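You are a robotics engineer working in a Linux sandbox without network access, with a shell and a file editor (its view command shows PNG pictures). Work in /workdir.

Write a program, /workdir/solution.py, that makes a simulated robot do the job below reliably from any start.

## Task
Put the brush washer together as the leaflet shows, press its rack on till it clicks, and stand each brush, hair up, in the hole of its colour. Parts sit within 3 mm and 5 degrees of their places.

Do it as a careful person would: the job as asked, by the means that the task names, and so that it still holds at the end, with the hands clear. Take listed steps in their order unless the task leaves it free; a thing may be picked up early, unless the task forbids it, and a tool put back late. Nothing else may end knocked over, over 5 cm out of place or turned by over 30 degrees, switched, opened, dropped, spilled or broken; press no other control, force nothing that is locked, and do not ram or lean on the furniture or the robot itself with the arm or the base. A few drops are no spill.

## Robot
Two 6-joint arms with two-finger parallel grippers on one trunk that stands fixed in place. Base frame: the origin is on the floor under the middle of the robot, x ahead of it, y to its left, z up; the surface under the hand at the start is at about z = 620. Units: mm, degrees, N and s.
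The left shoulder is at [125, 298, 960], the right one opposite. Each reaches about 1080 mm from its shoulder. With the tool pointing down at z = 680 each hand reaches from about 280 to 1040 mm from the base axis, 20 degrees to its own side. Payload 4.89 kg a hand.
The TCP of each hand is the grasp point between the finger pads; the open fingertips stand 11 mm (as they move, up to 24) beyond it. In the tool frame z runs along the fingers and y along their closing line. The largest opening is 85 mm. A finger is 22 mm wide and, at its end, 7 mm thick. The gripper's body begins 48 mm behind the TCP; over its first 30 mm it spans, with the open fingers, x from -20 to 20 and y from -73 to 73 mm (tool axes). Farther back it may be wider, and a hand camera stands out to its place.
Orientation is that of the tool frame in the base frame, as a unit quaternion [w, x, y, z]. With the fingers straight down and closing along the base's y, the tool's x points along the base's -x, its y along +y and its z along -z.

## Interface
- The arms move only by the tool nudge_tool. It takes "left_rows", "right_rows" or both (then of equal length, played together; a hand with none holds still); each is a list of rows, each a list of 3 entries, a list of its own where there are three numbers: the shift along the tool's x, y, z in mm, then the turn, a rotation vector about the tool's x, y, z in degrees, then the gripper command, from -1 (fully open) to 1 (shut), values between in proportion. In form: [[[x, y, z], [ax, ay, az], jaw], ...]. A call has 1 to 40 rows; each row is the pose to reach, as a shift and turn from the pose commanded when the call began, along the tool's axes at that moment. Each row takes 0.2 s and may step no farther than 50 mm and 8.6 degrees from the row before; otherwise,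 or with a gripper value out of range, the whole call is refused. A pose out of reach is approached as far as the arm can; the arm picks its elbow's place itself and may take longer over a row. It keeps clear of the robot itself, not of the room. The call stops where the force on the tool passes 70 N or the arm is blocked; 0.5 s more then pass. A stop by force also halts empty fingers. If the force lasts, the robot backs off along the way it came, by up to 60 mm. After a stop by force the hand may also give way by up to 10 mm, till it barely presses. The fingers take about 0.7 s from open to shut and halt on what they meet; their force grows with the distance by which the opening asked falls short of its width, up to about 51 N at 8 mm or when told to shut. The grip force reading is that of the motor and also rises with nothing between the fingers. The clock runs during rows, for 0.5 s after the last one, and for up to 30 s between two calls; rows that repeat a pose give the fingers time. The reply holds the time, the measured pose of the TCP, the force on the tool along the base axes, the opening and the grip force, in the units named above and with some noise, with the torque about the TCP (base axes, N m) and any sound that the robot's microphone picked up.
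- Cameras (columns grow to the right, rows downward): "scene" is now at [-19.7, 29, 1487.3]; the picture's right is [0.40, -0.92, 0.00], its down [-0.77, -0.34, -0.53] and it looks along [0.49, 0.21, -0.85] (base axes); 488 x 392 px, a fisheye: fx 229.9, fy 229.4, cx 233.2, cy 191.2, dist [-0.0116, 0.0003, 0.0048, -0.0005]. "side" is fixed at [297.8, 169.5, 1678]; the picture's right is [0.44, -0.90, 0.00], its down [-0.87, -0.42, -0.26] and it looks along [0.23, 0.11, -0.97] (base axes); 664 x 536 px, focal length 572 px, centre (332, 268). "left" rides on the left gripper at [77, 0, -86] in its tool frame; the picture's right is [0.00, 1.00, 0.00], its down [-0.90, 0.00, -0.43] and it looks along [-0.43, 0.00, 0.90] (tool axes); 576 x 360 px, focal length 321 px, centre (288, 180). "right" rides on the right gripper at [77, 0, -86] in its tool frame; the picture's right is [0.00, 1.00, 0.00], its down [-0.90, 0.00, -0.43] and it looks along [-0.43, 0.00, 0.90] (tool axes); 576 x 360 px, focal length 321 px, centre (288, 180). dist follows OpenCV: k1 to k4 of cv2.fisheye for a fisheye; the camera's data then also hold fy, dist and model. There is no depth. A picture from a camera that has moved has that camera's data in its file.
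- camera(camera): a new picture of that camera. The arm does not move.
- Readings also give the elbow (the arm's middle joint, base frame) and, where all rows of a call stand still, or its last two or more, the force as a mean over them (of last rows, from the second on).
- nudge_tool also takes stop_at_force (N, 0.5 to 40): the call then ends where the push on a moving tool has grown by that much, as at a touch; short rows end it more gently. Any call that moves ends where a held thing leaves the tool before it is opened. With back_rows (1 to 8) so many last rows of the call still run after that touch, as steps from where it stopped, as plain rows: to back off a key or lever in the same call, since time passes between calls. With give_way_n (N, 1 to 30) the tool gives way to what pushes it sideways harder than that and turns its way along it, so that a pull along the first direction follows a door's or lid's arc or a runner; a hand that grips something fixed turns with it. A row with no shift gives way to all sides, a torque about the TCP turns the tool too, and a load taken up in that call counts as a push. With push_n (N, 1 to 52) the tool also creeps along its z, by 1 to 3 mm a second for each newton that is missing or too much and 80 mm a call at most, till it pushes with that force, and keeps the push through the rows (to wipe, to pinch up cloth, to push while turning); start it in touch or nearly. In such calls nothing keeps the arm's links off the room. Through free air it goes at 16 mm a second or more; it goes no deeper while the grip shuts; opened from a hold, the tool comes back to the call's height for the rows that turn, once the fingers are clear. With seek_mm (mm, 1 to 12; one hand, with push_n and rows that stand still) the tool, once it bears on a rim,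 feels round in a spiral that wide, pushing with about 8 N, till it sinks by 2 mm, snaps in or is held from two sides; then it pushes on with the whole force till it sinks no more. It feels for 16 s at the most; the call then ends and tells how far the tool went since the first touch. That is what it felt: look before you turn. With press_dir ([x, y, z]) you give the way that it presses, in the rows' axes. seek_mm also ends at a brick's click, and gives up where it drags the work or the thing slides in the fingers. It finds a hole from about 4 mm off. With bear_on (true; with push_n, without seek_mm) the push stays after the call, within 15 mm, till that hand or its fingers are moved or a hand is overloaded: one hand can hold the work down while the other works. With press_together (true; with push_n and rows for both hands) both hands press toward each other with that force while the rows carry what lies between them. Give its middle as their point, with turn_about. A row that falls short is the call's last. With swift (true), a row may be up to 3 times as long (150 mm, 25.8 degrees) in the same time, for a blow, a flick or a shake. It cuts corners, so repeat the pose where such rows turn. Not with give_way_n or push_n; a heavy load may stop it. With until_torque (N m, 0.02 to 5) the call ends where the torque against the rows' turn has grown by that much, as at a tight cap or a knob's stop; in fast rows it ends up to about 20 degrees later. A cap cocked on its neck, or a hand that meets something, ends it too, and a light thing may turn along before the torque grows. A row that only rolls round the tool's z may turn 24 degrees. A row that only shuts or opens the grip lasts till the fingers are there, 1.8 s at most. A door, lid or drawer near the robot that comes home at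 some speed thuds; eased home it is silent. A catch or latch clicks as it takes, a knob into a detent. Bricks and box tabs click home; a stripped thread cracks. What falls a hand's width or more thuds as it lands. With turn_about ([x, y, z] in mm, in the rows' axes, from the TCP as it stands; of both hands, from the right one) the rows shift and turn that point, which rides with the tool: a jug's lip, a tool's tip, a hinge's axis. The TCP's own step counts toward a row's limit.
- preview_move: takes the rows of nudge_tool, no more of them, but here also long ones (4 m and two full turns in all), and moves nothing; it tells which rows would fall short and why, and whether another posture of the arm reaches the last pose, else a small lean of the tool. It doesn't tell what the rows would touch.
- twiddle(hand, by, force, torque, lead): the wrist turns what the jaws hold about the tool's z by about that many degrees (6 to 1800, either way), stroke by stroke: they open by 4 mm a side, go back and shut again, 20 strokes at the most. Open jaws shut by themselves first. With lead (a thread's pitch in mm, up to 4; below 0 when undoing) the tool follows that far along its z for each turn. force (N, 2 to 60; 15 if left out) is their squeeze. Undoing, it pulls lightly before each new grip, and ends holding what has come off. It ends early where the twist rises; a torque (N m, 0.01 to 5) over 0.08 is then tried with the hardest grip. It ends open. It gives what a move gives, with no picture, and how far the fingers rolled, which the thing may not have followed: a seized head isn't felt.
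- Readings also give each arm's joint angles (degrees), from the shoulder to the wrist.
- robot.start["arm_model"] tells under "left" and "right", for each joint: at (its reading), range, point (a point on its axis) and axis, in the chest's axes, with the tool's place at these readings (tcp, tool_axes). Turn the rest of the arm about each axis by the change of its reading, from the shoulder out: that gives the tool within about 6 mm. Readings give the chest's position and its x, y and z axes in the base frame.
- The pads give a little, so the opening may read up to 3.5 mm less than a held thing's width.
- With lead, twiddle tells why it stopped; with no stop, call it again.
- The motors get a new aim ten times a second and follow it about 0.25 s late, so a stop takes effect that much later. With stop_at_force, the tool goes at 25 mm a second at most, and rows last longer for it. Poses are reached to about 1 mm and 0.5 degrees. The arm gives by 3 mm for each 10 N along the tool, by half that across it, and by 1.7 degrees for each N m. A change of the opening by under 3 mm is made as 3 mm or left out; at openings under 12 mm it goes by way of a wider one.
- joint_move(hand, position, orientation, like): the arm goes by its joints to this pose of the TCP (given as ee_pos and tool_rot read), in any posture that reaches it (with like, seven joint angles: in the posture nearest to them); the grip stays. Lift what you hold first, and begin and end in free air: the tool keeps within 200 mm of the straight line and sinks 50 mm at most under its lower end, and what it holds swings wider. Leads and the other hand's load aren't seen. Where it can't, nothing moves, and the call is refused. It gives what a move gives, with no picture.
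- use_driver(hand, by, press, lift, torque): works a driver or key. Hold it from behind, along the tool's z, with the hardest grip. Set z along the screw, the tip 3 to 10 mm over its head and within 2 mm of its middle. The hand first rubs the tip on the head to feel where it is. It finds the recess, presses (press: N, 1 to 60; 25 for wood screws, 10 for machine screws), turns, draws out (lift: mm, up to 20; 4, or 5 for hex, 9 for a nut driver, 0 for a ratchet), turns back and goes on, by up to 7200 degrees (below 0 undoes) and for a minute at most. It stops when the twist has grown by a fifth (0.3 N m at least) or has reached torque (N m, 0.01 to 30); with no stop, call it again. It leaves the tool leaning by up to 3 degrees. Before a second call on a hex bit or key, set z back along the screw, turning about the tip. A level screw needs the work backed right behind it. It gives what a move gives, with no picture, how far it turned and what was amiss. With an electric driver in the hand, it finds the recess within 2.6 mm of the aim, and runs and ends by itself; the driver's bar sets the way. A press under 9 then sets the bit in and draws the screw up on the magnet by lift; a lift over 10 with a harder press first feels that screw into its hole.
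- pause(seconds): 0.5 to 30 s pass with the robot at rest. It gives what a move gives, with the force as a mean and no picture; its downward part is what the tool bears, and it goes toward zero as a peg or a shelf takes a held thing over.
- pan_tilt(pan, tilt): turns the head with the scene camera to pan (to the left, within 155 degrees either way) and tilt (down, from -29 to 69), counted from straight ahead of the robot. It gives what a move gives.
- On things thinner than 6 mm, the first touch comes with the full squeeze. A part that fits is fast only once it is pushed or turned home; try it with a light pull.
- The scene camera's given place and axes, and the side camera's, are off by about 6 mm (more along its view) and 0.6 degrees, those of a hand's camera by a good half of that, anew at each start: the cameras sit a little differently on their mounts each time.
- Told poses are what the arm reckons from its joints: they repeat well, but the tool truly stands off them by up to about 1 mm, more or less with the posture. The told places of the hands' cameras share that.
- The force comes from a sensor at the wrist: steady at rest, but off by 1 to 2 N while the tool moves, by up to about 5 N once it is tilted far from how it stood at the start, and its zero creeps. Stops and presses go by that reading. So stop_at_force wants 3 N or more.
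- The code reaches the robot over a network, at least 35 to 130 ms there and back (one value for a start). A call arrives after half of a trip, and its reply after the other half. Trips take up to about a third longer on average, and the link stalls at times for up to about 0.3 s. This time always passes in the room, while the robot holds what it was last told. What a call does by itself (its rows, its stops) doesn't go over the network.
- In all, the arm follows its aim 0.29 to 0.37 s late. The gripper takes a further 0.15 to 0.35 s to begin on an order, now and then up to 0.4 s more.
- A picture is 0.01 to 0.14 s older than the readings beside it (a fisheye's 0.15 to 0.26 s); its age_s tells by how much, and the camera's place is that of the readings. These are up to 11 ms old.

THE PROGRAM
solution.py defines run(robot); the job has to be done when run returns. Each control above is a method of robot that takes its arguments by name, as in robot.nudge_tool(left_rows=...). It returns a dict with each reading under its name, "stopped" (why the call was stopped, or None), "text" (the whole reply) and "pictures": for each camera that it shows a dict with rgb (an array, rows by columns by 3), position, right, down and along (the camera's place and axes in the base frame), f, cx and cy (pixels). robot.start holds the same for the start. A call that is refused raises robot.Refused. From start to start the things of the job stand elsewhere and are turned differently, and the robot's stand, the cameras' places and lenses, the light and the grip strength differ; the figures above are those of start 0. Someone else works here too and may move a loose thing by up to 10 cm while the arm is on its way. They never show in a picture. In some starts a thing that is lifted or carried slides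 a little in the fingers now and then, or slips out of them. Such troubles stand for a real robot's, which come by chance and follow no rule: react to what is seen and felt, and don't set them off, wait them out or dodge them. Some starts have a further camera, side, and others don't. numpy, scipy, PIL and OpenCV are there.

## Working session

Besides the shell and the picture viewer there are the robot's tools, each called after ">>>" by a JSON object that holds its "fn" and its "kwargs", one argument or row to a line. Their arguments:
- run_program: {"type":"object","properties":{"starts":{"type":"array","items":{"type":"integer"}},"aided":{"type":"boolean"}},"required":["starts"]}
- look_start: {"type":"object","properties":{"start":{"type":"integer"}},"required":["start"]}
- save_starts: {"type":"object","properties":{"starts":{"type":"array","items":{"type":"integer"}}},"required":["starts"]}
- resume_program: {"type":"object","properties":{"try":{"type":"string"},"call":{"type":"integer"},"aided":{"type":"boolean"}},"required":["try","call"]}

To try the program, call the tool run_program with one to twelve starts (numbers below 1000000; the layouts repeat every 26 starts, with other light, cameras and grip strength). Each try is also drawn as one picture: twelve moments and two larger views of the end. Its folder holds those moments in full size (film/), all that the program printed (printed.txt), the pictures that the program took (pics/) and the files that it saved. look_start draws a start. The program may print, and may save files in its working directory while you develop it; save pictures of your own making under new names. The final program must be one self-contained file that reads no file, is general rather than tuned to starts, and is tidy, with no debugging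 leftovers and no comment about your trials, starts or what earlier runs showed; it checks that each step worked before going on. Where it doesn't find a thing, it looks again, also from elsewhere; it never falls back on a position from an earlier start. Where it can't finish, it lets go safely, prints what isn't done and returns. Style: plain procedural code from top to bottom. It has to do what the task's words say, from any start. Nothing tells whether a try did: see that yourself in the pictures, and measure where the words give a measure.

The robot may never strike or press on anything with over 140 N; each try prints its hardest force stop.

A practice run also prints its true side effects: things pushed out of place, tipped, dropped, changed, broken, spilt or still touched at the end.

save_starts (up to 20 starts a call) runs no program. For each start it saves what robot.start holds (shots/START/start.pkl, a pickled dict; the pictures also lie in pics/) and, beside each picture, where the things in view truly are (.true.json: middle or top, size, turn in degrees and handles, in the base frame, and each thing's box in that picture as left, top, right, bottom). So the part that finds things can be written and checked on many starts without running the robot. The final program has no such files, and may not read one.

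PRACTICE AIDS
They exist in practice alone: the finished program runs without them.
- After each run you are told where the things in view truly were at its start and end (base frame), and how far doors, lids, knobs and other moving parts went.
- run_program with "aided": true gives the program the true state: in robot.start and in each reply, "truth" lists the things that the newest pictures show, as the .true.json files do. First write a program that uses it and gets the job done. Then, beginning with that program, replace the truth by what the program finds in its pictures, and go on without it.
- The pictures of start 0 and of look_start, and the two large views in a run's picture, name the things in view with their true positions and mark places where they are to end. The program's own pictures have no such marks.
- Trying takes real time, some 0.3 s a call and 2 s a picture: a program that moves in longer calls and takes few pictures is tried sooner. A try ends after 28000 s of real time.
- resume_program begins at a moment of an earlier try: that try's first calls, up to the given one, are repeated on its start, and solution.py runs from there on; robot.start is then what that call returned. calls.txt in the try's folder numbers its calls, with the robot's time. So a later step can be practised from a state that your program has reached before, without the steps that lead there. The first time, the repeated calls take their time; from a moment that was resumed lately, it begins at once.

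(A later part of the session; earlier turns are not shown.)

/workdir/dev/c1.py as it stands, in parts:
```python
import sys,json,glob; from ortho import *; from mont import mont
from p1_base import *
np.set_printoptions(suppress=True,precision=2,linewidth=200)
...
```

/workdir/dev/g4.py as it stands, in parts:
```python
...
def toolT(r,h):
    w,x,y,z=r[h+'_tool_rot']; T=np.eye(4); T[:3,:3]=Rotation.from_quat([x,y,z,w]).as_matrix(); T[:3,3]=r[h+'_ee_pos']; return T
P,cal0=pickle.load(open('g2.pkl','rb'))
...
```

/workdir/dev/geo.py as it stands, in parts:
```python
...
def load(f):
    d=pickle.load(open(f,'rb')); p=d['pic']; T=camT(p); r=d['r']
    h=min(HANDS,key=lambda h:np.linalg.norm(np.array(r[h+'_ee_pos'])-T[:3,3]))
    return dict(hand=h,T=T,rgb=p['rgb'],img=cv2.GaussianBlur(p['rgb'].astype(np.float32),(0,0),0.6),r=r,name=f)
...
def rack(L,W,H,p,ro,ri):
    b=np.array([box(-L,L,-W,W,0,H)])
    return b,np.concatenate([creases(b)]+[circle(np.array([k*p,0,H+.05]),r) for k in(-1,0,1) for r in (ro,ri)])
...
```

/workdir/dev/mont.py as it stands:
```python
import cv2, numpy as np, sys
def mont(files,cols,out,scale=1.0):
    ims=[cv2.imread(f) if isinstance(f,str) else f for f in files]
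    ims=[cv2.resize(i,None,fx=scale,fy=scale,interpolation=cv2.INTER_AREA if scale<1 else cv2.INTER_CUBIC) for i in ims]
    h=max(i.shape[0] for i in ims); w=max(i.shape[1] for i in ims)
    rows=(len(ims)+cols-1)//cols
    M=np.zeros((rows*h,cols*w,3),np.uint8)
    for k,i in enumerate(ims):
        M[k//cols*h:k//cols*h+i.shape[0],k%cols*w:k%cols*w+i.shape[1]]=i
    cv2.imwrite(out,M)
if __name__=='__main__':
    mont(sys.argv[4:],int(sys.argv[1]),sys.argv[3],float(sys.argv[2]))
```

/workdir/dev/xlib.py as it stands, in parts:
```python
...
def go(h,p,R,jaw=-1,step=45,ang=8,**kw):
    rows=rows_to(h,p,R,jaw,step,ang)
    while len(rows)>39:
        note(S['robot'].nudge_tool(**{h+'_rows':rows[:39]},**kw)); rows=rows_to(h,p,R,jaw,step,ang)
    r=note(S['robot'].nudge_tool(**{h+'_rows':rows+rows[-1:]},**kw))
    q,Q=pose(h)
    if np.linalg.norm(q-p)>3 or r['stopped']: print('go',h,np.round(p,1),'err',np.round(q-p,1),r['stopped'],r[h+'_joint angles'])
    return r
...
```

View /workdir/pics/m1.png

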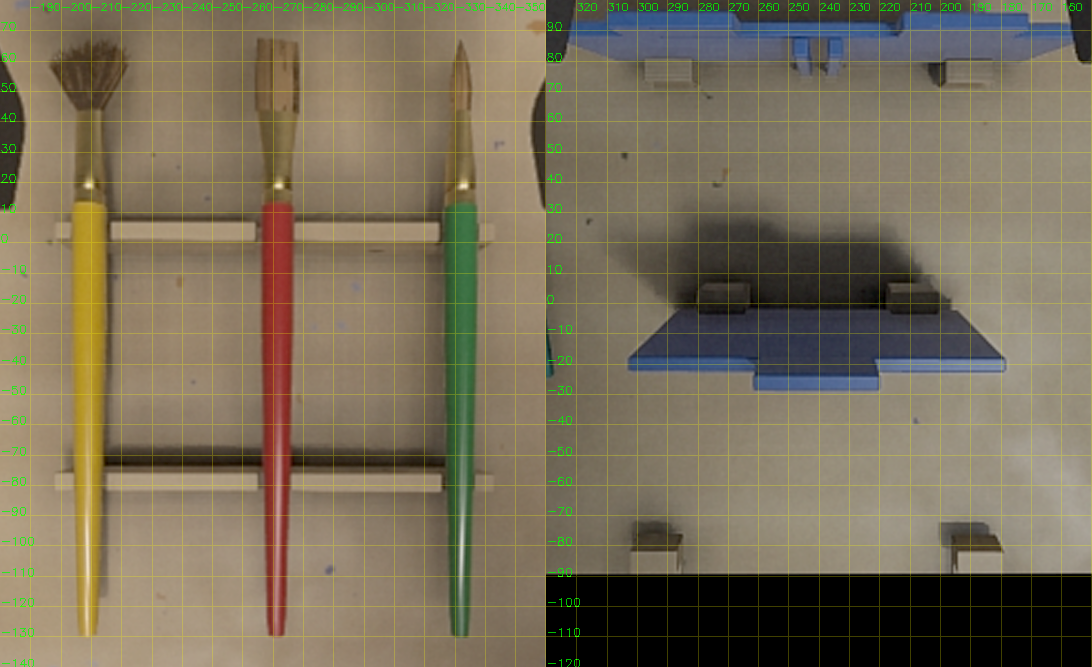

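```bash
cd /workdir/dev
cp p1_base.py geo_base.py; sed -i 's/^from p1_base/from geo_base/' geo.py c1.py
cat > p1_base.py <<'E'
"""Assembles the brush washer and stands the brushes in its rack.

Poses are 4 x 4 matrices in mm. The frames of the board and of the basin have their origin on the board under the
basin's middle, x toward the rack's socket, y to the left and z up. A part's frame has its origin in the middle of its
underside, x along its length, y through its thickness and z up as it is to stand.
"""
import itertools
from functools import lru_cache
from types import SimpleNamespace

import cv2
import numpy as np
from scipy.spatial.transform import Rotation

HANDS = ('left', 'right')
state = SimpleNamespace()


class Trouble(Exception):
    """A step did not work."""


# ---------------------------------------------------------------- poses

def pose(d):
    """A pose from six numbers: a shift and a rotation vector in degrees."""
    T = np.eye(4)
    T[:3, :3] = cv2.Rodrigues(np.radians(np.asarray(d[3:], float)))[0]
    T[:3, 3] = d[:3]
    return T


def twist(T):
    """The six numbers of a pose."""
    return np.r_[T[:3, 3], np.degrees(Rotation.from_matrix(T[:3, :3]).as_rotvec())]


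def shift(x=0, y=0, z=0):
    T = np.eye(4)
    T[:3, 3] = x, y, z
    return T


def turn(x=0, y=0, z=0):
    return pose((0, 0, 0, x, y, z))


def inv(T):
    U = np.eye(4)
    U[:3, :3] = T[:3, :3].T
    U[:3, 3] = -T[:3, :3].T @ T[:3, 3]
    return U


def apply(T, points):
    return np.asarray(points, float) @ T[:3, :3].T + T[:3, 3]


def apart(A, B):
    """The distance and the angle between two poses."""
    d = twist(inv(A) @ B)
    return np.linalg.norm(d[:3]), np.linalg.norm(d[3:])


def unit(v):
    return v / np.maximum(np.linalg.norm(v, axis=-1, keepdims=True), 1e-9)


def level(T):
    """The upright pose with the same place and heading."""
    return shift(*T[:3, 3]) @ turn(z=np.degrees(np.arctan2(T[1, 0], T[0, 0])))


def other(hand):
    return HANDS[1 - HANDS.index(hand)]


# ---------------------------------------------------------------- shapes

def box(x0, x1, y0, y1, z0, z1):
    return np.sort(np.array([[x0, y0, z0], [x1, y1, z1]], float), axis=0)


def corners(boxes):
    """The eight corners of each box."""
    picks = np.array(list(itertools.product((0, 1), repeat=3)))
    return boxes[:, picks, np.arange(3)]


def basin_boxes():
    back, front, rim, floor, wall = 45.3, -104.5, 70, 5.2, 3.55
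    middle = (back + front) / 2
    boxes = [box(front, back, -105, 105, 0, floor), box(back, 105.6, -80, 80, 0, 6.8),
             box(back, 65.9, -80, 80, 6.8, 13.8), box(101.5, 105.6, -80, 80, 6.8, 13.8)]
    for s in (-1, 1):
        boxes += [box(front + wall, back - wall, s * 105, s * (105 - wall), floor, rim),
                  box(65.9, 101.5, s * 76, s * 80, 6.8, 13.8),
                  box(middle + s * 2.6, middle + s * 6.4, wall - 105, wall - 100, floor, rim)]
    for x, s in ((front, 1), (back, -1)):
        inner = x + s * wall
        boxes += [box(x, inner, -105, 40.2, floor, rim), box(x, inner, 49.8, 105, floor, rim),
                  box(x, inner, 40.2, 49.8, floor, 59)]
        boxes += [box(inner, inner + s * 5, t * 2.6, t * 6.4, floor, rim) for t in (-1, 1)]
    return boxes


def long_divider_boxes():
    boxes = [box(-70.3, 70.3, -1.9, 1.9, 0, 64.8)]
    for s in (-1, 1):
        boxes += [box(s * 20.2, s * 49.8, -1.9, 1.9, 64.8, 81), box(s * 2.6, s * 6.3, -1.9, -6.9, 0, 64.8)]
    return boxes


def scrub_plate_boxes():
    ribs = [box(12.6 * k - 1.4, 12.6 * k + 1.4, -42, 42, 3.9, 6.4) for k in np.arange(-4.5, 5)]
    return [box(-69.7, 69.7, -45.8, 45.8, 0, 3.9), box(-13.9, 13.9, 23.6, 29.2, 3.9, 82)] + ribs


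def comb_boxes():
    boxes = [box(-82.9, 82.9, -3.85, 3.85, 0, 16), box(-30, 30, -3.85, 3.85, 16, 30)]
    for s in (-1, 1):
        boxes += [box(s * 37.7, s * 49.9, -3.85, 3.85, 16, 30), box(s * 54.1, s * 82.9, -3.85, 3.85, 16, 30)]
        boxes += [box(s * 76.2, s * 82.9, t * 3.85, t * 7.8, 0, 7.4) for t in (-1, 1)]
    return boxes


def board_boxes():
    """The board, the table under it, the rails of the brushes and the blocks that hold parts upright."""
    boxes = [box(-165, 165, -440, 440, -9, 0), box(-210, 510, -500, 500, -629, -9)]
    boxes += [box(x - 3, x + 3, -342, -196, 0, 21) for x in (-79, 3)]
    for x, span in ((80, 50), (-5, 30), (-108, 55)):
        boxes += [box(x - 12, x + 12, y - 8, y + 8, 0, 15) for y in (240 - span, 240 + span)]
    return boxes


RINGS = {'red': -52.0, 'yellow': 0.0, 'green': 52.0}
BRUSHES = {colour + ' brush': x for colour, x in RINGS.items()}
RACK_TOP, HOLE_FLOOR = 62, 8
HANDLE = np.array([[0, 2.8], [20, 3.7], [50, 4.6], [80, 5.15], [110, 5.45], [143, 5.15]])   # place along it, radius
SHAPES = {name: np.array(boxes) for name, boxes in {
    'basin': basin_boxes(),
    'long divider': long_divider_boxes(),
    'short divider': [box(-48.6, 48.6, -1.9, 1.9, 0, 64.8), box(-14.8, 14.8, -1.9, 1.9, 64.8, 81)],
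    'scrub plate': scrub_plate_boxes(),
    'comb': comb_boxes(),
    'rack': [box(-75, 75, -16.85, 16.85, 0, RACK_TOP)],
    **{name: [box(-4, 4, -4, 4, 0, 40), box(-5.4, 5.4, -5.4, 5.4, 40, 143), box(-4, 4, -4, 4, 143, 195)]
       for name in BRUSHES},
}.items()}
COLOURS = {'basin': 'grey', 'long divider': 'blue', 'short divider': 'blue', 'scrub plate': 'teal', 'comb': 'grey',
           'rack': 'grey', **{name: name.split()[0] for name in BRUSHES}}
SEATS = {'long divider': shift(-29.6, 0, 5), 'short divider': shift(-29.6, -51.6, 5) @ turn(z=90),
         'scrub plate': shift(-29.6, 53.9, 5), 'comb': shift(-29.6, 45, 59), 'rack': shift(83.7, 0, 6.8) @ turn(z=-90)}
STEPS = list(SEATS) + list(BRUSHES)
REVERSIBLE = ('short divider', 'comb')

BOARD = np.array(board_boxes())
BOARD_THICKNESS = 9
WALLS = np.array([box(520, 700, -1500, 1100, -629, 2000), box(-1500, 700, 890, 1100, -629, 2000)])
TRUNK = np.array([box(-120, 170, -555, 555, -230, -160), box(-125, -35, -45, 45, -160, 450),
                  box(-140, 40, -90, 90, 450, 640)])
LEAFLET_WIDTH, LEAFLET_DEPTH, LEAFLET_HEIGHT = 420, 193, 265


def middle(name):
    return (SHAPES[name].min((0, 1)) + SHAPES[name].max((0, 1))) / 2


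def centre(name, T):
    return apply(T, middle(name))


def circle(place, radius, count=10):
    """A level circle as short straight pieces."""
    a = np.linspace(0, 2 * np.pi, count + 1)
    rim = place + radius / np.cos(np.pi / count) ** 0.8 * np.c_[np.cos(a), np.sin(a), 0 * a]
    return np.stack([rim[:-1], rim[1:]], 1)


@lru_cache(None)
def creases(name):
    """The edges of a part, as short pieces given by their two ends."""
    boxes, found, axes = SHAPES[name], {}, np.eye(3)
    quadrants = 0.02 * np.array(list(itertools.product((-1, 1), repeat=2)))
    longest = 16 if name in ('basin', 'scrub plate') else 10
    for b, a in itertools.product(boxes, range(3)):
        u, v = (a + 1) % 3, (a + 2) % 3
        cuts = np.unique(np.clip(boxes[:, :, a], b[0, a], b[1, a]))
        for cu, cv in itertools.product(b[:, u], b[:, v]):
            foot = cu * axes[u] + cv * axes[v]
            stretches = foot + np.outer((cuts[1:] + cuts[:-1]) / 2, axes[a])
            probes = (stretches[:, None] + quadrants @ axes[[u, v]])[:, :, None]
            filled = ((probes > boxes[:, 0]) & (probes < boxes[:, 1])).all(-1).any(-1).sum(-1)
            for is_edge, run in itertools.groupby(range(len(stretches)), lambda i: filled[i] % 2):
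                run = list(run)
                low, high = cuts[run[0]], cuts[run[-1] + 1]
                ends = foot + np.outer(np.linspace(low, high, int(np.ceil((high - low) / longest)) + 1), axes[a])
                if is_edge:
                    found.update({tuple(np.round(p + q, 2)): (p, q) for p, q in zip(ends, ends[1:])})
    pieces = np.array(list(found.values()))
    if name == 'rack':
        pieces = np.concatenate([pieces] + [circle([x, 0, RACK_TOP + 0.05], 12.25) for x in RINGS.values()])
    return pieces


def handle_outline(eye):
    """The two sides of a brush's handle as seen from a point, from the butt to the ferrule."""
    z = np.linspace(0, HANDLE[-1, 0], 15)
    across = unit(np.cross(eye, [0, 0, 1])) * np.interp(z, *HANDLE.T)[:, None]
    return [np.outer(z, [0, 0, 1]) + s * across for s in (-1, 1)]
E
cat > p2_arm.py <<'E'
from p1_base import *
# ---------------------------------------------------------------- the arms as a model

UPPER_ARM, FOREARM, SIDEWAYS, WRIST, HAND_LENGTH = 425, 392, 134, 100, 242
JOINT_RANGE = np.array([[-165, -90, 12, -60, 25, -170], [165, 107, 158, 266, 155, 170]])
HOME = np.array([-25, -15, 120, 105, 90, -25.0])
MIRRORS = {'right': np.eye(4), 'left': np.diag([1.0, -1, 1, 1])}
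DOWN = turn(y=180)
OPEN = 85


def rod(a, b, radius):
    """A row of overlapping balls, each as x, y, z, radius."""
    count = int(np.ceil(np.linalg.norm(np.subtract(a, b)) / radius)) + 1
    return np.c_[np.linspace(a, b, count), np.full(count, radius)]


def carry(T, balls):
    return np.c_[apply(T, balls[:, :3]), balls[:, 3]]


LINKS = [np.r_[rod((0, 0, -130), (0, 0, 20), 72), rod((0, 40, 0), (0, 158, 0), 66)],
         np.r_[rod((0, 138, 70), (0, 138, 400), 58), rod((0, 30, 425), (0, 150, 425), 66)],
         np.r_[rod((0, 7, 40), (0, 7, 330), 46), rod((0, -10, 392), (0, 30, 392), 50)],
         rod((-15, 134, 0), (60, 134, 0), 50),
         rod((0, 0, 20), (0, 0, -70), 48)]


def fingertip(opening):
    """How far the fingertips stand beyond the TCP."""
    return np.sqrt(57.5 ** 2 - (opening / 2 - 5.5) ** 2) - 33


@lru_cache(None)
def hand_balls(opening):
    """The gripper and its camera, in the tool's frame."""
    h, tip = opening / 2, fingertip(opening)
    knuckle = (h + 25.7, tip - 51)
    finger = [rod((x, h + 3.75, tip - 3.75), (x, h + 3.75, tip - 34), 3.75)[::2] for x in (-7.3, 0, 7.3)]
    finger += [[[x, h + y, tip - 0.5, 0.5] for x in (-10, 10) for y in (0.5, 6.5)],
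               rod((0, h + 7, tip - 15), (0, h + 12, tip - 40), 7)]
    finger += [rod((x, h + 7.7, tip - 44), (x, 13, -77), 8) for x in (-12, 12)]
    finger += [rod((0, h + 12, tip - 46), (0, *knuckle), 11),
               rod((0, *knuckle), (0, 55 + opening / 12, -63 - opening / 3.5), 13)]
    finger = np.concatenate(finger)
    body = [rod((0, -25, -69), (0, 25, -69), 22), rod((0, 0, -112), (0, 0, -140), 44),
            [[82, 0, -97, 36], [50, 0, -125, 22]]]
    return np.concatenate([finger, finger * [1, -1, 1, 1], *body])


@lru_cache(None)
def part_balls(name):
    """Balls over the surface of a part."""
    points = [np.array(list(itertools.product(*[np.linspace(lo, hi, int((hi - lo) / 12) + 2) for lo, hi in b.T])))
              for b in SHAPES[name]]
    points = np.concatenate(points)
    points = points[np.unique(np.round(points / 10), axis=0, return_index=True)[1]]
    return np.c_[points, np.full(len(points), 2.0)]


def chain(hand, q):
    """The frames of the arm's links, and the tool's pose. The left arm is the mirror image of the right one."""
    frames = [state.shoulders[hand] @ MIRRORS[hand] @ turn(z=q[0])]
    for step in (turn(y=q[1]), shift(z=UPPER_ARM) @ turn(y=q[2]), shift(z=FOREARM) @ turn(y=-q[3]),
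                 shift(WRIST, SIDEWAYS, 0) @ turn(x=90 - q[4])):
        frames.append(frames[-1] @ step)
    return frames, frames[-1] @ shift(z=-HAND_LENGTH) @ turn(z=-q[5]) @ DOWN @ MIRRORS[hand]


def solve(hand, T):
    """The joint angles for a tool pose in the working posture (elbow up, wrist forward), or None."""
    T = MIRRORS[hand] @ inv(state.shoulders[hand]) @ T @ MIRRORS[hand]
    along = T[:3, 2]
    wrist = T[:3, 3] - HAND_LENGTH * along
    radius = np.hypot(wrist[0], wrist[1])
    if radius < SIDEWAYS + 25:
        return None
    swing = np.arctan2(wrist[1], wrist[0]) - np.arcsin(SIDEWAYS / radius)
    out, side = np.array([np.cos(swing), np.sin(swing), 0]), np.array([-np.sin(swing), np.cos(swing), 0])
    pitch = np.arctan2(-along @ out, -along[2])
    link = np.cos(pitch) * out - [0, 0, np.sin(pitch)]
    reach = wrist - WRIST * link
    r, z = reach @ out, reach[2]
    bend = (r * r + z * z - UPPER_ARM ** 2 - FOREARM ** 2) / (2 * UPPER_ARM * FOREARM)
    if abs(bend) >= 1:
        return None
    elbow = np.arccos(bend)
    lift = np.arctan2(r, z) - np.arctan2(FOREARM * np.sin(elbow), UPPER_ARM + FOREARM * bend)
    q = np.degrees([swing, lift, elbow, lift + elbow - pitch, np.arccos(np.clip(along @ side, -1, 1)),
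                    np.arctan2(link @ T[:3, 1], -link @ T[:3, 0])])
    q = (q - JOINT_RANGE[0]) % 360 + JOINT_RANGE[0]
    return q if (q <= JOINT_RANGE[1]).all() else None


def arm_balls(hand, q, opening, load=None):
    """Balls over each link, over the hand, and over its load (a part's name and its pose in the tool's frame)."""
    frames, T = chain(hand, q)
    groups = [carry(F, link) for F, link in zip(frames, LINKS)] + [carry(T, hand_balls(round(opening)))]
    return groups + ([carry(T @ load[1], part_balls(load[0]))] if load else [])


def arm_now(hand, loaded=True):
    return np.concatenate(arm_balls(hand, joints(hand), width(hand), state.held[hand] if loaded else None))


# ---------------------------------------------------------------- keeping clear

def leaflet_solids():
    """The leaflet stands like a tent. Until it has been seen, a wider one stands in for it."""
    known = state.leaflet is not None
    T = state.leaflet if known else state.board @ shift(275, 0, -BOARD_THICKNESS)
    half = LEAFLET_WIDTH / 2 + (8 if known else 130)
    lean = np.degrees(np.arctan2(LEAFLET_DEPTH / 2, LEAFLET_HEIGHT))
    slope = np.hypot(LEAFLET_DEPTH / 2, LEAFLET_HEIGHT)
    return [(T @ shift(x=-LEAFLET_DEPTH / 2) @ turn(y=lean), np.array([box(-5, 40, -half, half, 0, slope + 5)])),
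            (T, np.array([box(-20, LEAFLET_DEPTH / 2, -half, half, 0, LEAFLET_HEIGHT - 40)]))]


def surroundings(without=(), more=None):
    """All that the arm has to keep clear of, as boxes. Parts that are still unseen may stand anywhere."""
    places = {name: T for name, T in {**state.places, **(more or {})}.items() if name not in without}
    solids = [(state.board, BOARD), (state.board, WALLS), (state.chest, TRUNK), *leaflet_solids()]
    solids += [(T, SHAPES[name]) for name, T in places.items()]
    if not state.surveyed:
        solids.append((state.board, np.array([box(-210, 250, -500, 500, 0, 90)])))
    frames = np.array([inv(T @ shift(*b.mean(0))) for T, boxes in solids for b in boxes])
    halves = np.concatenate([(boxes[:, 1] - boxes[:, 0]) / 2 for _, boxes in solids])
    return frames[:, :3].reshape(-1, 4).T, halves


def gap_to_things(balls, world):
    frames, halves = world
    outside = np.abs((balls[:, :3] @ frames[:3] + frames[3]).reshape(len(balls), -1, 3)) - halves
    beyond = np.maximum(outside, 0)
    distance = np.sqrt(np.einsum('ijk,ijk->ij', beyond, beyond).min(1))
    return (np.where(distance > 0, distance, -3) - balls[:, 3]).min()


def gap_between(a, b):
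    squares = (a[:, :3] ** 2).sum(1)[:, None] + (b[:, :3] ** 2).sum(1) - 2 * a[:, :3] @ b[:, :3].T
    return (np.sqrt(np.maximum(squares, 0)) - a[:, 3:] - b[:, 3]).min()


def clearance(hand, q, opening, load, world, neighbour):
    """The least gap from the arm to the things, to itself and to the balls of the other arm."""
    if q is None:
        return -np.inf
    base, upper, fore, *outer = arm_balls(hand, q, opening, load)
    tip = np.concatenate(outer)
    moving = np.concatenate([upper[2:], fore, tip])
    return min(gap_to_things(moving, world), gap_between(moving, neighbour),
               gap_between(tip, np.r_[base, upper[:-2]]) + 5, gap_between(np.concatenate(outer[2:]), fore) + 10)


def joint_line(hand, a, b, step):
    """Joint angles along the straight line from a to b, close enough for the tool to move by about a step."""
    probes = [chain(hand, q)[1] for q in np.linspace(a, b, 7)]
    longest = max(max(d / step, angle / (step / 6)) for d, angle in map(apart, probes, probes[1:]))
    return np.linspace(a, b, int(np.ceil(max(6 * longest, np.abs(b - a).max() / 8))) + 2)[1:]


def ways(hand, a, b, any_posture):
    """Lists of corners that a way from a to b may take: straight, then over the top, then by chance."""
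    yield [a, b]
    A, B = chain(hand, a)[1], chain(hand, b)[1]
    for rise, back in ((50, 0), (110, 0), (0, 70), (180, 0), (100, 70), (260, 0)):
        above = [solve(hand, shift(z=max(min(A[2, 3], B[2, 3]) + rise - T[2, 3], rise / 3)) @ T @ shift(z=-back))
                 for T in (A, B)]
        if not any_posture and all(q is not None for q in above):
            yield [a, *above, b]
    for spread in np.linspace(10, 60, 400):
        count = state.random.integers(1, 3)
        via = np.linspace(a, b, count + 2)[1:-1] + state.random.normal(0, spread, (count, 6)) * [.5, .5, .6, 1, .5, 1]
        yield [a, *np.clip(via, *JOINT_RANGE), b]


def in_working_posture(hand, q):
    same = solve(hand, chain(hand, q)[1])
    return same is not None and np.abs(same - q).max() < 1


def find_way(hand, goal, any_posture=False):
    """A clear way to these joint angles, as its corners, or None. It may be tight only near its ends."""
    start = joints(hand)
    scene = (width(hand), state.held[hand], surroundings(), arm_now(other(hand)))
    ends = [(chain(hand, q)[1], clearance(hand, q, *scene) - 2) for q in (start, goal)]

    def is_clear(q):
        T = chain(hand, q)[1]
        need = min([22] + [gap + 0.1 * np.linalg.norm(T[:3, 3] - end[:3, 3]) for end, gap in ends])
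        near_start = np.abs(q - start).max() < 10
        return (any_posture or near_start or in_working_posture(hand, q)) and clearance(hand, q, *scene) >= need

    for way in ways(hand, start, goal, any_posture):
        if all(map(is_clear, way[1:-1])):
            line = np.concatenate([joint_line(hand, a, b, 20) for a, b in zip(way, way[1:])])
            if all(map(is_clear, state.random.permutation(line))):
                return way
    return None


# ---------------------------------------------------------------- moving

def tool(hand):
    w, x, y, z = state.reading[hand + '_tool_rot']
    T = shift(*state.reading[hand + '_ee_pos'])
    T[:3, :3] = Rotation.from_quat([x, y, z, w]).as_matrix()
    return T


def joints(hand):
    return np.delete(np.array(state.reading[hand + '_joint angles'], float), 2)


def width(hand):
    return float(np.clip(state.reading[hand + '_width'], 0, OPEN))


def force(hand):
    return np.array(state.reading[hand + '_wrist_force'], float)


def rest(seconds=0.5):
    state.reading = state.robot.pause(seconds=seconds)


def nudge(hand, poses, **options):
    """One call that takes the tool through these poses. Gives why it stopped early, or None."""
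    jaw = 1 - 2 * state.opening[hand] / OPEN
    steps = [twist(inv(state.aim[hand]) @ T).tolist() for T in poses]
    state.reading = state.robot.nudge_tool(**{hand + '_rows': [[d[:3], d[3:], jaw] for d in steps]}, **options)
    stopped = state.reading['stopped']
    distance, angle = apart(poses[-1], tool(hand))
    unloaded = np.linalg.norm(force(hand)) < 5
    lost = stopped or 'push_n' in options or unloaded and (distance > 1.8 or angle > 0.8)
    log('nudge', hand, len(poses), options, 'off', round(distance, 1), round(angle, 2), force(hand), width(hand), stopped, remarks()) #DEV
    state.aim[hand] = tool(hand) if lost else poses[-1]
    return stopped


def follow(hand, poses, **options):
    """Takes the tool through any number of poses. Gives why it stopped early, or None."""
    while poses:
        count = len(list(itertools.takewhile(lambda T: apart(state.aim[hand], T)[1] < 110, poses[:40])))
        stopped = nudge(hand, poses[:count], **options)
        if stopped:
            return stopped
        poses = poses[count:]
    return None


def line(A, B, step):
    d = twist(inv(A) @ B)
    count = int(np.ceil(max(np.linalg.norm(d[:3]) / step, np.linalg.norm(d[3:]) / 5, 1)))
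    return [A @ pose(d * k / count) for k in range(1, count + 1)]


def move(hand, T, step=20, **options):
    """Moves the tool in a straight line. Gives why it stopped early, or None."""
    return follow(hand, line(state.aim[hand], T, step), **options)


def set_fingers(hand, opening):
    if opening != state.opening[hand]:
        state.opening[hand] = opening
        nudge(hand, [state.aim[hand]] * 3)


def travel(hand, T):
    """Takes the tool to a pose by a clear way. False if there is none, or if the arm fell short."""
    goal = solve(hand, T)
    way = None if goal is None else find_way(hand, goal)
    if way is None:
        log('no way', hand, goal) #DEV
        return False
    poses = line(state.aim[hand], chain(hand, way[0])[1], 30)
    for a, b in zip(way, way[1:]):
        poses += [chain(hand, q)[1] for q in joint_line(hand, a, b, 26 if state.held[hand] else 36)]
        poses.append(poses[-1])
    stopped = follow(hand, poses)
    if stopped:
        raise Trouble(f'the {hand} arm was stopped on its way: {stopped}')
    distance, angle = apart(tool(hand), T)
    return distance < 6 and angle < 3


def go_home(hand):
    if np.abs(joints(hand) - HOME).max() > 5 and not travel(hand, chain(hand, HOME)[1]):
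        raise Trouble(f'the {hand} arm found no way back')


def take_working_posture(hand):
    """Brings an arm that starts bent the other way round into the working posture, in short joint moves."""
    for _ in range(5):
        if in_working_posture(hand, joints(hand)):
            return
        way = find_way(hand, HOME, any_posture=True) or []
        for q in (q for a, b in zip(way, way[1:]) for q in joint_line(hand, a, b, 150)):
            T = chain(hand, q)[1]
            x, y, z, w = Rotation.from_matrix(T[:3, :3]).as_quat().tolist()
            try:
                state.reading = state.robot.joint_move(hand=hand, position=T[:3, 3].tolist(), orientation=[w, x, y, z],
                                                       like=np.insert(q, 2, 0).tolist())
            except state.robot.Refused as refusal:
                log('refused', q, refusal) #DEV
                break
            log('joint', q, joints(hand), remarks()) #DEV
            state.aim[hand] = tool(hand)
            if state.reading['stopped'] or np.abs(joints(hand) - q).max() > 15:
                break
    if not in_working_posture(hand, joints(hand)):
        raise Trouble(f'the {hand} arm could not be brought into its working posture')
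E
cat > t_kin.py <<'E'
from p2_arm import *
import pickle,time
np.set_printoptions(suppress=True,precision=2)
for s in (0,1,16):
    d=pickle.load(open(f'../shots/{s}/start.pkl','rb')); state.reading=d
    state.chest=shift(*d['chest position']); state.shoulders={h:state.chest@shift(*d['arm_model'][h]['point'][0]) for h in HANDS}
    for h in HANDS: print(h,twist(inv(chain(h,joints(h))[1])@tool(h)),solve(h,tool(h)),joints(h))
import glob
for f in sorted(glob.glob('../runs/006_start0/[LR]*.pkl'))[2::5]:
    state.reading=pickle.load(open(f,'rb'))['r']; h='left' if '/L' in f else 'right'
    print(h,twist(inv(chain(h,joints(h))[1])@tool(h)),solve(h,tool(h)),joints(h))
state.board=shift(638,0,629); state.leaflet=None; state.places={n:shift(600,0,629) for n in SHAPES}; state.surveyed=False
w=surroundings(); q=np.array([-118.4,-75.4,95,-13.3,63.6,-124.9]); nb=np.array([[0,0,-999.,1]])
t=time.time(); 
for i in range(100): c=clearance('left',q,85,None,w,nb)
print(c,(time.time()-t)*10,'ms',len(hand_balls(85)),len(w[1]),{n:len(part_balls(n)) for n in SHAPES},{n:len(creases(n)) for n in SHAPES})
E
python3 t_kin.py
```

```text
left [ 0.11 -0.36  0.34 -0.    0.11 -0.  ] [-27.84   2.36 120.97 123.22  90.05 -27.84] [-27.9   2.3 121.  123.3  90.  -27.9]
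right [ 0.2  -0.36 -0.52 -0.05 -0.09  0.03] [ 27.68  26.28  91.53 117.81  90.    27.91] [ 27.7  26.4  91.4 117.7  90.   27.9]
left [-0.37  0.42  0.09  0.    0.    0.01] [  2.4   30.87  82.39 113.26  90.     2.29] [-155.2  -84.    19.   -65.    90.  -155.3]
right [ 0.11 -0.26  0.5   0.01  0.1  -0.  ] [  5.38  19.94  90.89 110.83  90.     5.38] [  5.4  19.9  90.9 110.9  90.    5.4]
left [ 1.26  0.23 -0.15  0.    0.   -0.1 ] [-88.35   6.07 108.81 114.88  90.   -88.35] [-88.2   6.1 108.8 114.9  90.  -88.3]
right [-0.6   0.19 -0.22  0.    0.   -0.  ] [  0.32  26.45 102.48 128.93  90.     0.32] [  0.3  26.4 102.6 129.   90.    0.3]
left [ 0.36  1.04 -0.38 -0.09 -0.05 -0.03] [  12.52   25.53  109.64  146.79  100.21 -138.46] [  12.5   25.5  109.8  146.9  100.3 -138.5]
left [ 0.07 -0.58  0.76 -0.05  0.13 -0.08] [  5.64  41.63  99.13 144.82  92.09  25.62] [  5.6  41.5  99.3 145.   92.1  25.5]
left [-0.77  0.87 -0.24 -0.12  0.02 -0.03] [-18.71  31.04 113.1  144.17  85.32 -88.57] [-18.8  31.  113.2 144.1  85.3 -88.7]
left [ 0.01 -0.43  0.04 -0.03  0.    0.01] [-28.64  34.62 114.25 158.16  92.54  15.84] [-28.7  34.6 114.3 158.2  92.5  15.8]
right [ 0.66 -0.98 -0.35 -0.03  0.05 -0.03] [ 22.83  42.51  95.77 136.24  95.03 -67.  ] [ 22.9  42.5  95.9 136.4  95.  -66.9]
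96.85932314892042 0.3376936912536621 ms 108 77 {'basin': 1245, 'long divider': 130, 'short divider': 77, 'scrub plate': 316, 'comb': 72, 'rack': 392, 'red brush': 51, 'yellow brush': 51, 'green brush': 51} {'basin': 520, 'long divider': 188, 'short divider': 86, 'scrub plate': 418, 'comb': 176, 'rack': 134, 'red brush': 116, 'yellow brush': 116, 'green brush': 116}
```

```bash
cd /workdir && ls && cat dev/p1_base.py
```

```text
dev
pics
runs
shots
solution.py
start0
"""Assembles the brush washer and stands the brushes in its rack.

Poses are 4 x 4 matrices in mm. The frames of the board and of the basin have their origin on the board under the
basin's middle, x toward the rack's socket, y to the left and z up. A part's frame has its origin in the middle of its
underside, x along its length, y through its thickness and z up as it is to stand.
"""
import itertools
from functools import lru_cache
from types import SimpleNamespace

import cv2
import numpy as np
from scipy.spatial.transform import Rotation

HANDS = ('left', 'right')
state = SimpleNamespace()


class Trouble(Exception):
    """A step did not work."""


# ---------------------------------------------------------------- poses

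def pose(d):
    """A pose from six numbers: a shift and a rotation vector in degrees."""
    T = np.eye(4)
    T[:3, :3] = cv2.Rodrigues(np.radians(np.asarray(d[3:], float)))[0]
    T[:3, 3] = d[:3]
    return T


def twist(T):
    """The six numbers of a pose."""
    return np.r_[T[:3, 3], np.degrees(Rotation.from_matrix(T[:3, :3]).as_rotvec())]


def shift(x=0, y=0, z=0):
    T = np.eye(4)
    T[:3, 3] = x, y, z
    return T


def turn(x=0, y=0, z=0):
    return pose((0, 0, 0, x, y, z))


def inv(T):
    U = np.eye(4)
    U[:3, :3] = T[:3, :3].T
    U[:3, 3] = -T[:3, :3].T @ T[:3, 3]
    return U


def apply(T, points):
    return np.asarray(points, float) @ T[:3, :3].T + T[:3, 3]


def apart(A, B):
    """The distance and the angle between two poses."""
    d = twist(inv(A) @ B)
    return np.linalg.norm(d[:3]), np.linalg.norm(d[3:])


def unit(v):
    return v / np.maximum(np.linalg.norm(v, axis=-1, keepdims=True), 1e-9)


def level(T):
    """The upright pose with the same place and heading."""
    return shift(*T[:3, 3]) @ turn(z=np.degrees(np.arctan2(T[1, 0], T[0, 0])))


def other(hand):
    return HANDS[1 - HANDS.index(hand)]


# ---------------------------------------------------------------- shapes

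def box(x0, x1, y0, y1, z0, z1):
    return np.sort(np.array([[x0, y0, z0], [x1, y1, z1]], float), axis=0)


def corners(boxes):
    """The eight corners of each box."""
    picks = np.array(list(itertools.product((0, 1), repeat=3)))
    return boxes[:, picks, np.arange(3)]


def basin_boxes():
    back, front, rim, floor, wall = 45.3, -104.5, 70, 5.2, 3.55
    middle = (back + front) / 2
    boxes = [box(front, back, -105, 105, 0, floor), box(back, 105.6, -80, 80, 0, 6.8),
             box(back, 65.9, -80, 80, 6.8, 13.8), box(101.5, 105.6, -80, 80, 6.8, 13.8)]
    for s in (-1, 1):
        boxes += [box(front + wall, back - wall, s * 105, s * (105 - wall), floor, rim),
                  box(65.9, 101.5, s * 76, s * 80, 6.8, 13.8),
                  box(middle + s * 2.6, middle + s * 6.4, wall - 105, wall - 100, floor, rim)]
    for x, s in ((front, 1), (back, -1)):
        inner = x + s * wall
        boxes += [box(x, inner, -105, 40.2, floor, rim), box(x, inner, 49.8, 105, floor, rim),
                  box(x, inner, 40.2, 49.8, floor, 59)]
        boxes += [box(inner, inner + s * 5, t * 2.6, t * 6.4, floor, rim) for t in (-1, 1)]
    return boxes


def long_divider_boxes():
    boxes = [box(-70.3, 70.3, -1.9, 1.9, 0, 64.8)]
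    for s in (-1, 1):
        boxes += [box(s * 20.2, s * 49.8, -1.9, 1.9, 64.8, 81), box(s * 2.6, s * 6.3, -1.9, -6.9, 0, 64.8)]
    return boxes


def scrub_plate_boxes():
    ribs = [box(12.6 * k - 1.4, 12.6 * k + 1.4, -42, 42, 3.9, 6.4) for k in np.arange(-4.5, 5)]
    return [box(-69.7, 69.7, -45.8, 45.8, 0, 3.9), box(-13.9, 13.9, 23.6, 29.2, 3.9, 82)] + ribs


def comb_boxes():
    boxes = [box(-82.9, 82.9, -3.85, 3.85, 0, 16), box(-30, 30, -3.85, 3.85, 16, 30)]
    for s in (-1, 1):
        boxes += [box(s * 37.7, s * 49.9, -3.85, 3.85, 16, 30), box(s * 54.1, s * 82.9, -3.85, 3.85, 16, 30)]
        boxes += [box(s * 76.2, s * 82.9, t * 3.85, t * 7.8, 0, 7.4) for t in (-1, 1)]
    return boxes


def board_boxes():
    """The board, the table under it, the rails of the brushes and the blocks that hold parts upright."""
    boxes = [box(-165, 165, -440, 440, -9, 0), box(-210, 510, -500, 500, -629, -9)]
    boxes += [box(x - 3, x + 3, -342, -196, 0, 21) for x in (-79, 3)]
    for x, span in ((80, 50), (-5, 30), (-108, 55)):
        boxes += [box(x - 12, x + 12, y - 8, y + 8, 0, 15) for y in (240 - span, 240 + span)]
    return boxes


RINGS = {'red': -52.0, 'yellow': 0.0, 'green': 52.0}
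BRUSHES = {colour + ' brush': x for colour, x in RINGS.items()}
RACK_TOP, HOLE_FLOOR = 62, 8
HANDLE = np.array([[0, 2.8], [20, 3.7], [50, 4.6], [80, 5.15], [110, 5.45], [143, 5.15]])   # place along it, radius
SHAPES = {name: np.array(boxes) for name, boxes in {
    'basin': basin_boxes(),
    'long divider': long_divider_boxes(),
    'short divider': [box(-48.6, 48.6, -1.9, 1.9, 0, 64.8), box(-14.8, 14.8, -1.9, 1.9, 64.8, 81)],
    'scrub plate': scrub_plate_boxes(),
    'comb': comb_boxes(),
    'rack': [box(-75, 75, -16.85, 16.85, 0, RACK_TOP)],
    **{name: [box(-4, 4, -4, 4, 0, 40), box(-5.4, 5.4, -5.4, 5.4, 40, 143), box(-4, 4, -4, 4, 143, 195)]
       for name in BRUSHES},
}.items()}
COLOURS = {'basin': 'grey', 'long divider': 'blue', 'short divider': 'blue', 'scrub plate': 'teal', 'comb': 'grey',
           'rack': 'grey', **{name: name.split()[0] for name in BRUSHES}}
SEATS = {'long divider': shift(-29.6, 0, 5), 'short divider': shift(-29.6, -51.6, 5) @ turn(z=90),
         'scrub plate': shift(-29.6, 53.9, 5), 'comb': shift(-29.6, 45, 59), 'rack': shift(83.7, 0, 6.8) @ turn(z=-90)}
STEPS = list(SEATS) + list(BRUSHES)
REVERSIBLE = ('short divider', 'comb')

BOARD = np.array(board_boxes())
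BOARD_THICKNESS = 9
WALLS = np.array([box(520, 700, -1500, 1100, -629, 2000), box(-1500, 700, 890, 1100, -629, 2000)])
TRUNK = np.array([box(-120, 170, -555, 555, -230, -160), box(-125, -35, -45, 45, -160, 450),
                  box(-140, 40, -90, 90, 450, 640)])
LEAFLET_WIDTH, LEAFLET_DEPTH, LEAFLET_HEIGHT = 420, 193, 265


def middle(name):
    return (SHAPES[name].min((0, 1)) + SHAPES[name].max((0, 1))) / 2


def centre(name, T):
    return apply(T, middle(name))


def circle(place, radius, count=10):
    """A level circle as short straight pieces."""
    a = np.linspace(0, 2 * np.pi, count + 1)
    rim = place + radius / np.cos(np.pi / count) ** 0.8 * np.c_[np.cos(a), np.sin(a), 0 * a]
    return np.stack([rim[:-1], rim[1:]], 1)


@lru_cache(None)
def creases(name):
    """The edges of a part, as short pieces given by their two ends."""
    boxes, found, axes = SHAPES[name], {}, np.eye(3)
    quadrants = 0.02 * np.array(list(itertools.product((-1, 1), repeat=2)))
    longest = 16 if name in ('basin', 'scrub plate') else 10
    for b, a in itertools.product(boxes, range(3)):
        u, v = (a + 1) % 3, (a + 2) % 3
        cuts = np.unique(np.clip(boxes[:, :, a], b[0, a], b[1, a]))
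        for cu, cv in itertools.product(b[:, u], b[:, v]):
            foot = cu * axes[u] + cv * axes[v]
            stretches = foot + np.outer((cuts[1:] + cuts[:-1]) / 2, axes[a])
            probes = (stretches[:, None] + quadrants @ axes[[u, v]])[:, :, None]
            filled = ((probes > boxes[:, 0]) & (probes < boxes[:, 1])).all(-1).any(-1).sum(-1)
            for is_edge, run in itertools.groupby(range(len(stretches)), lambda i: filled[i] % 2):
                run = list(run)
                low, high = cuts[run[0]], cuts[run[-1] + 1]
                ends = foot + np.outer(np.linspace(low, high, int(np.ceil((high - low) / longest)) + 1), axes[a])
                if is_edge:
                    found.update({tuple(np.round(p + q, 2)): (p, q) for p, q in zip(ends, ends[1:])})
    pieces = np.array(list(found.values()))
    if name == 'rack':
        pieces = np.concatenate([pieces] + [circle([x, 0, RACK_TOP + 0.05], 12.25) for x in RINGS.values()])
    return pieces


def handle_outline(eye):
    """The two sides of a brush's handle as seen from a point, from the butt to the ferrule."""
    z = np.linspace(0, HANDLE[-1, 0], 15)
    across = unit(np.cross(eye, [0, 0, 1])) * np.interp(z, *HANDLE.T)[:, None]
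    return [np.outer(z, [0, 0, 1]) + s * across for s in (-1, 1)]
```

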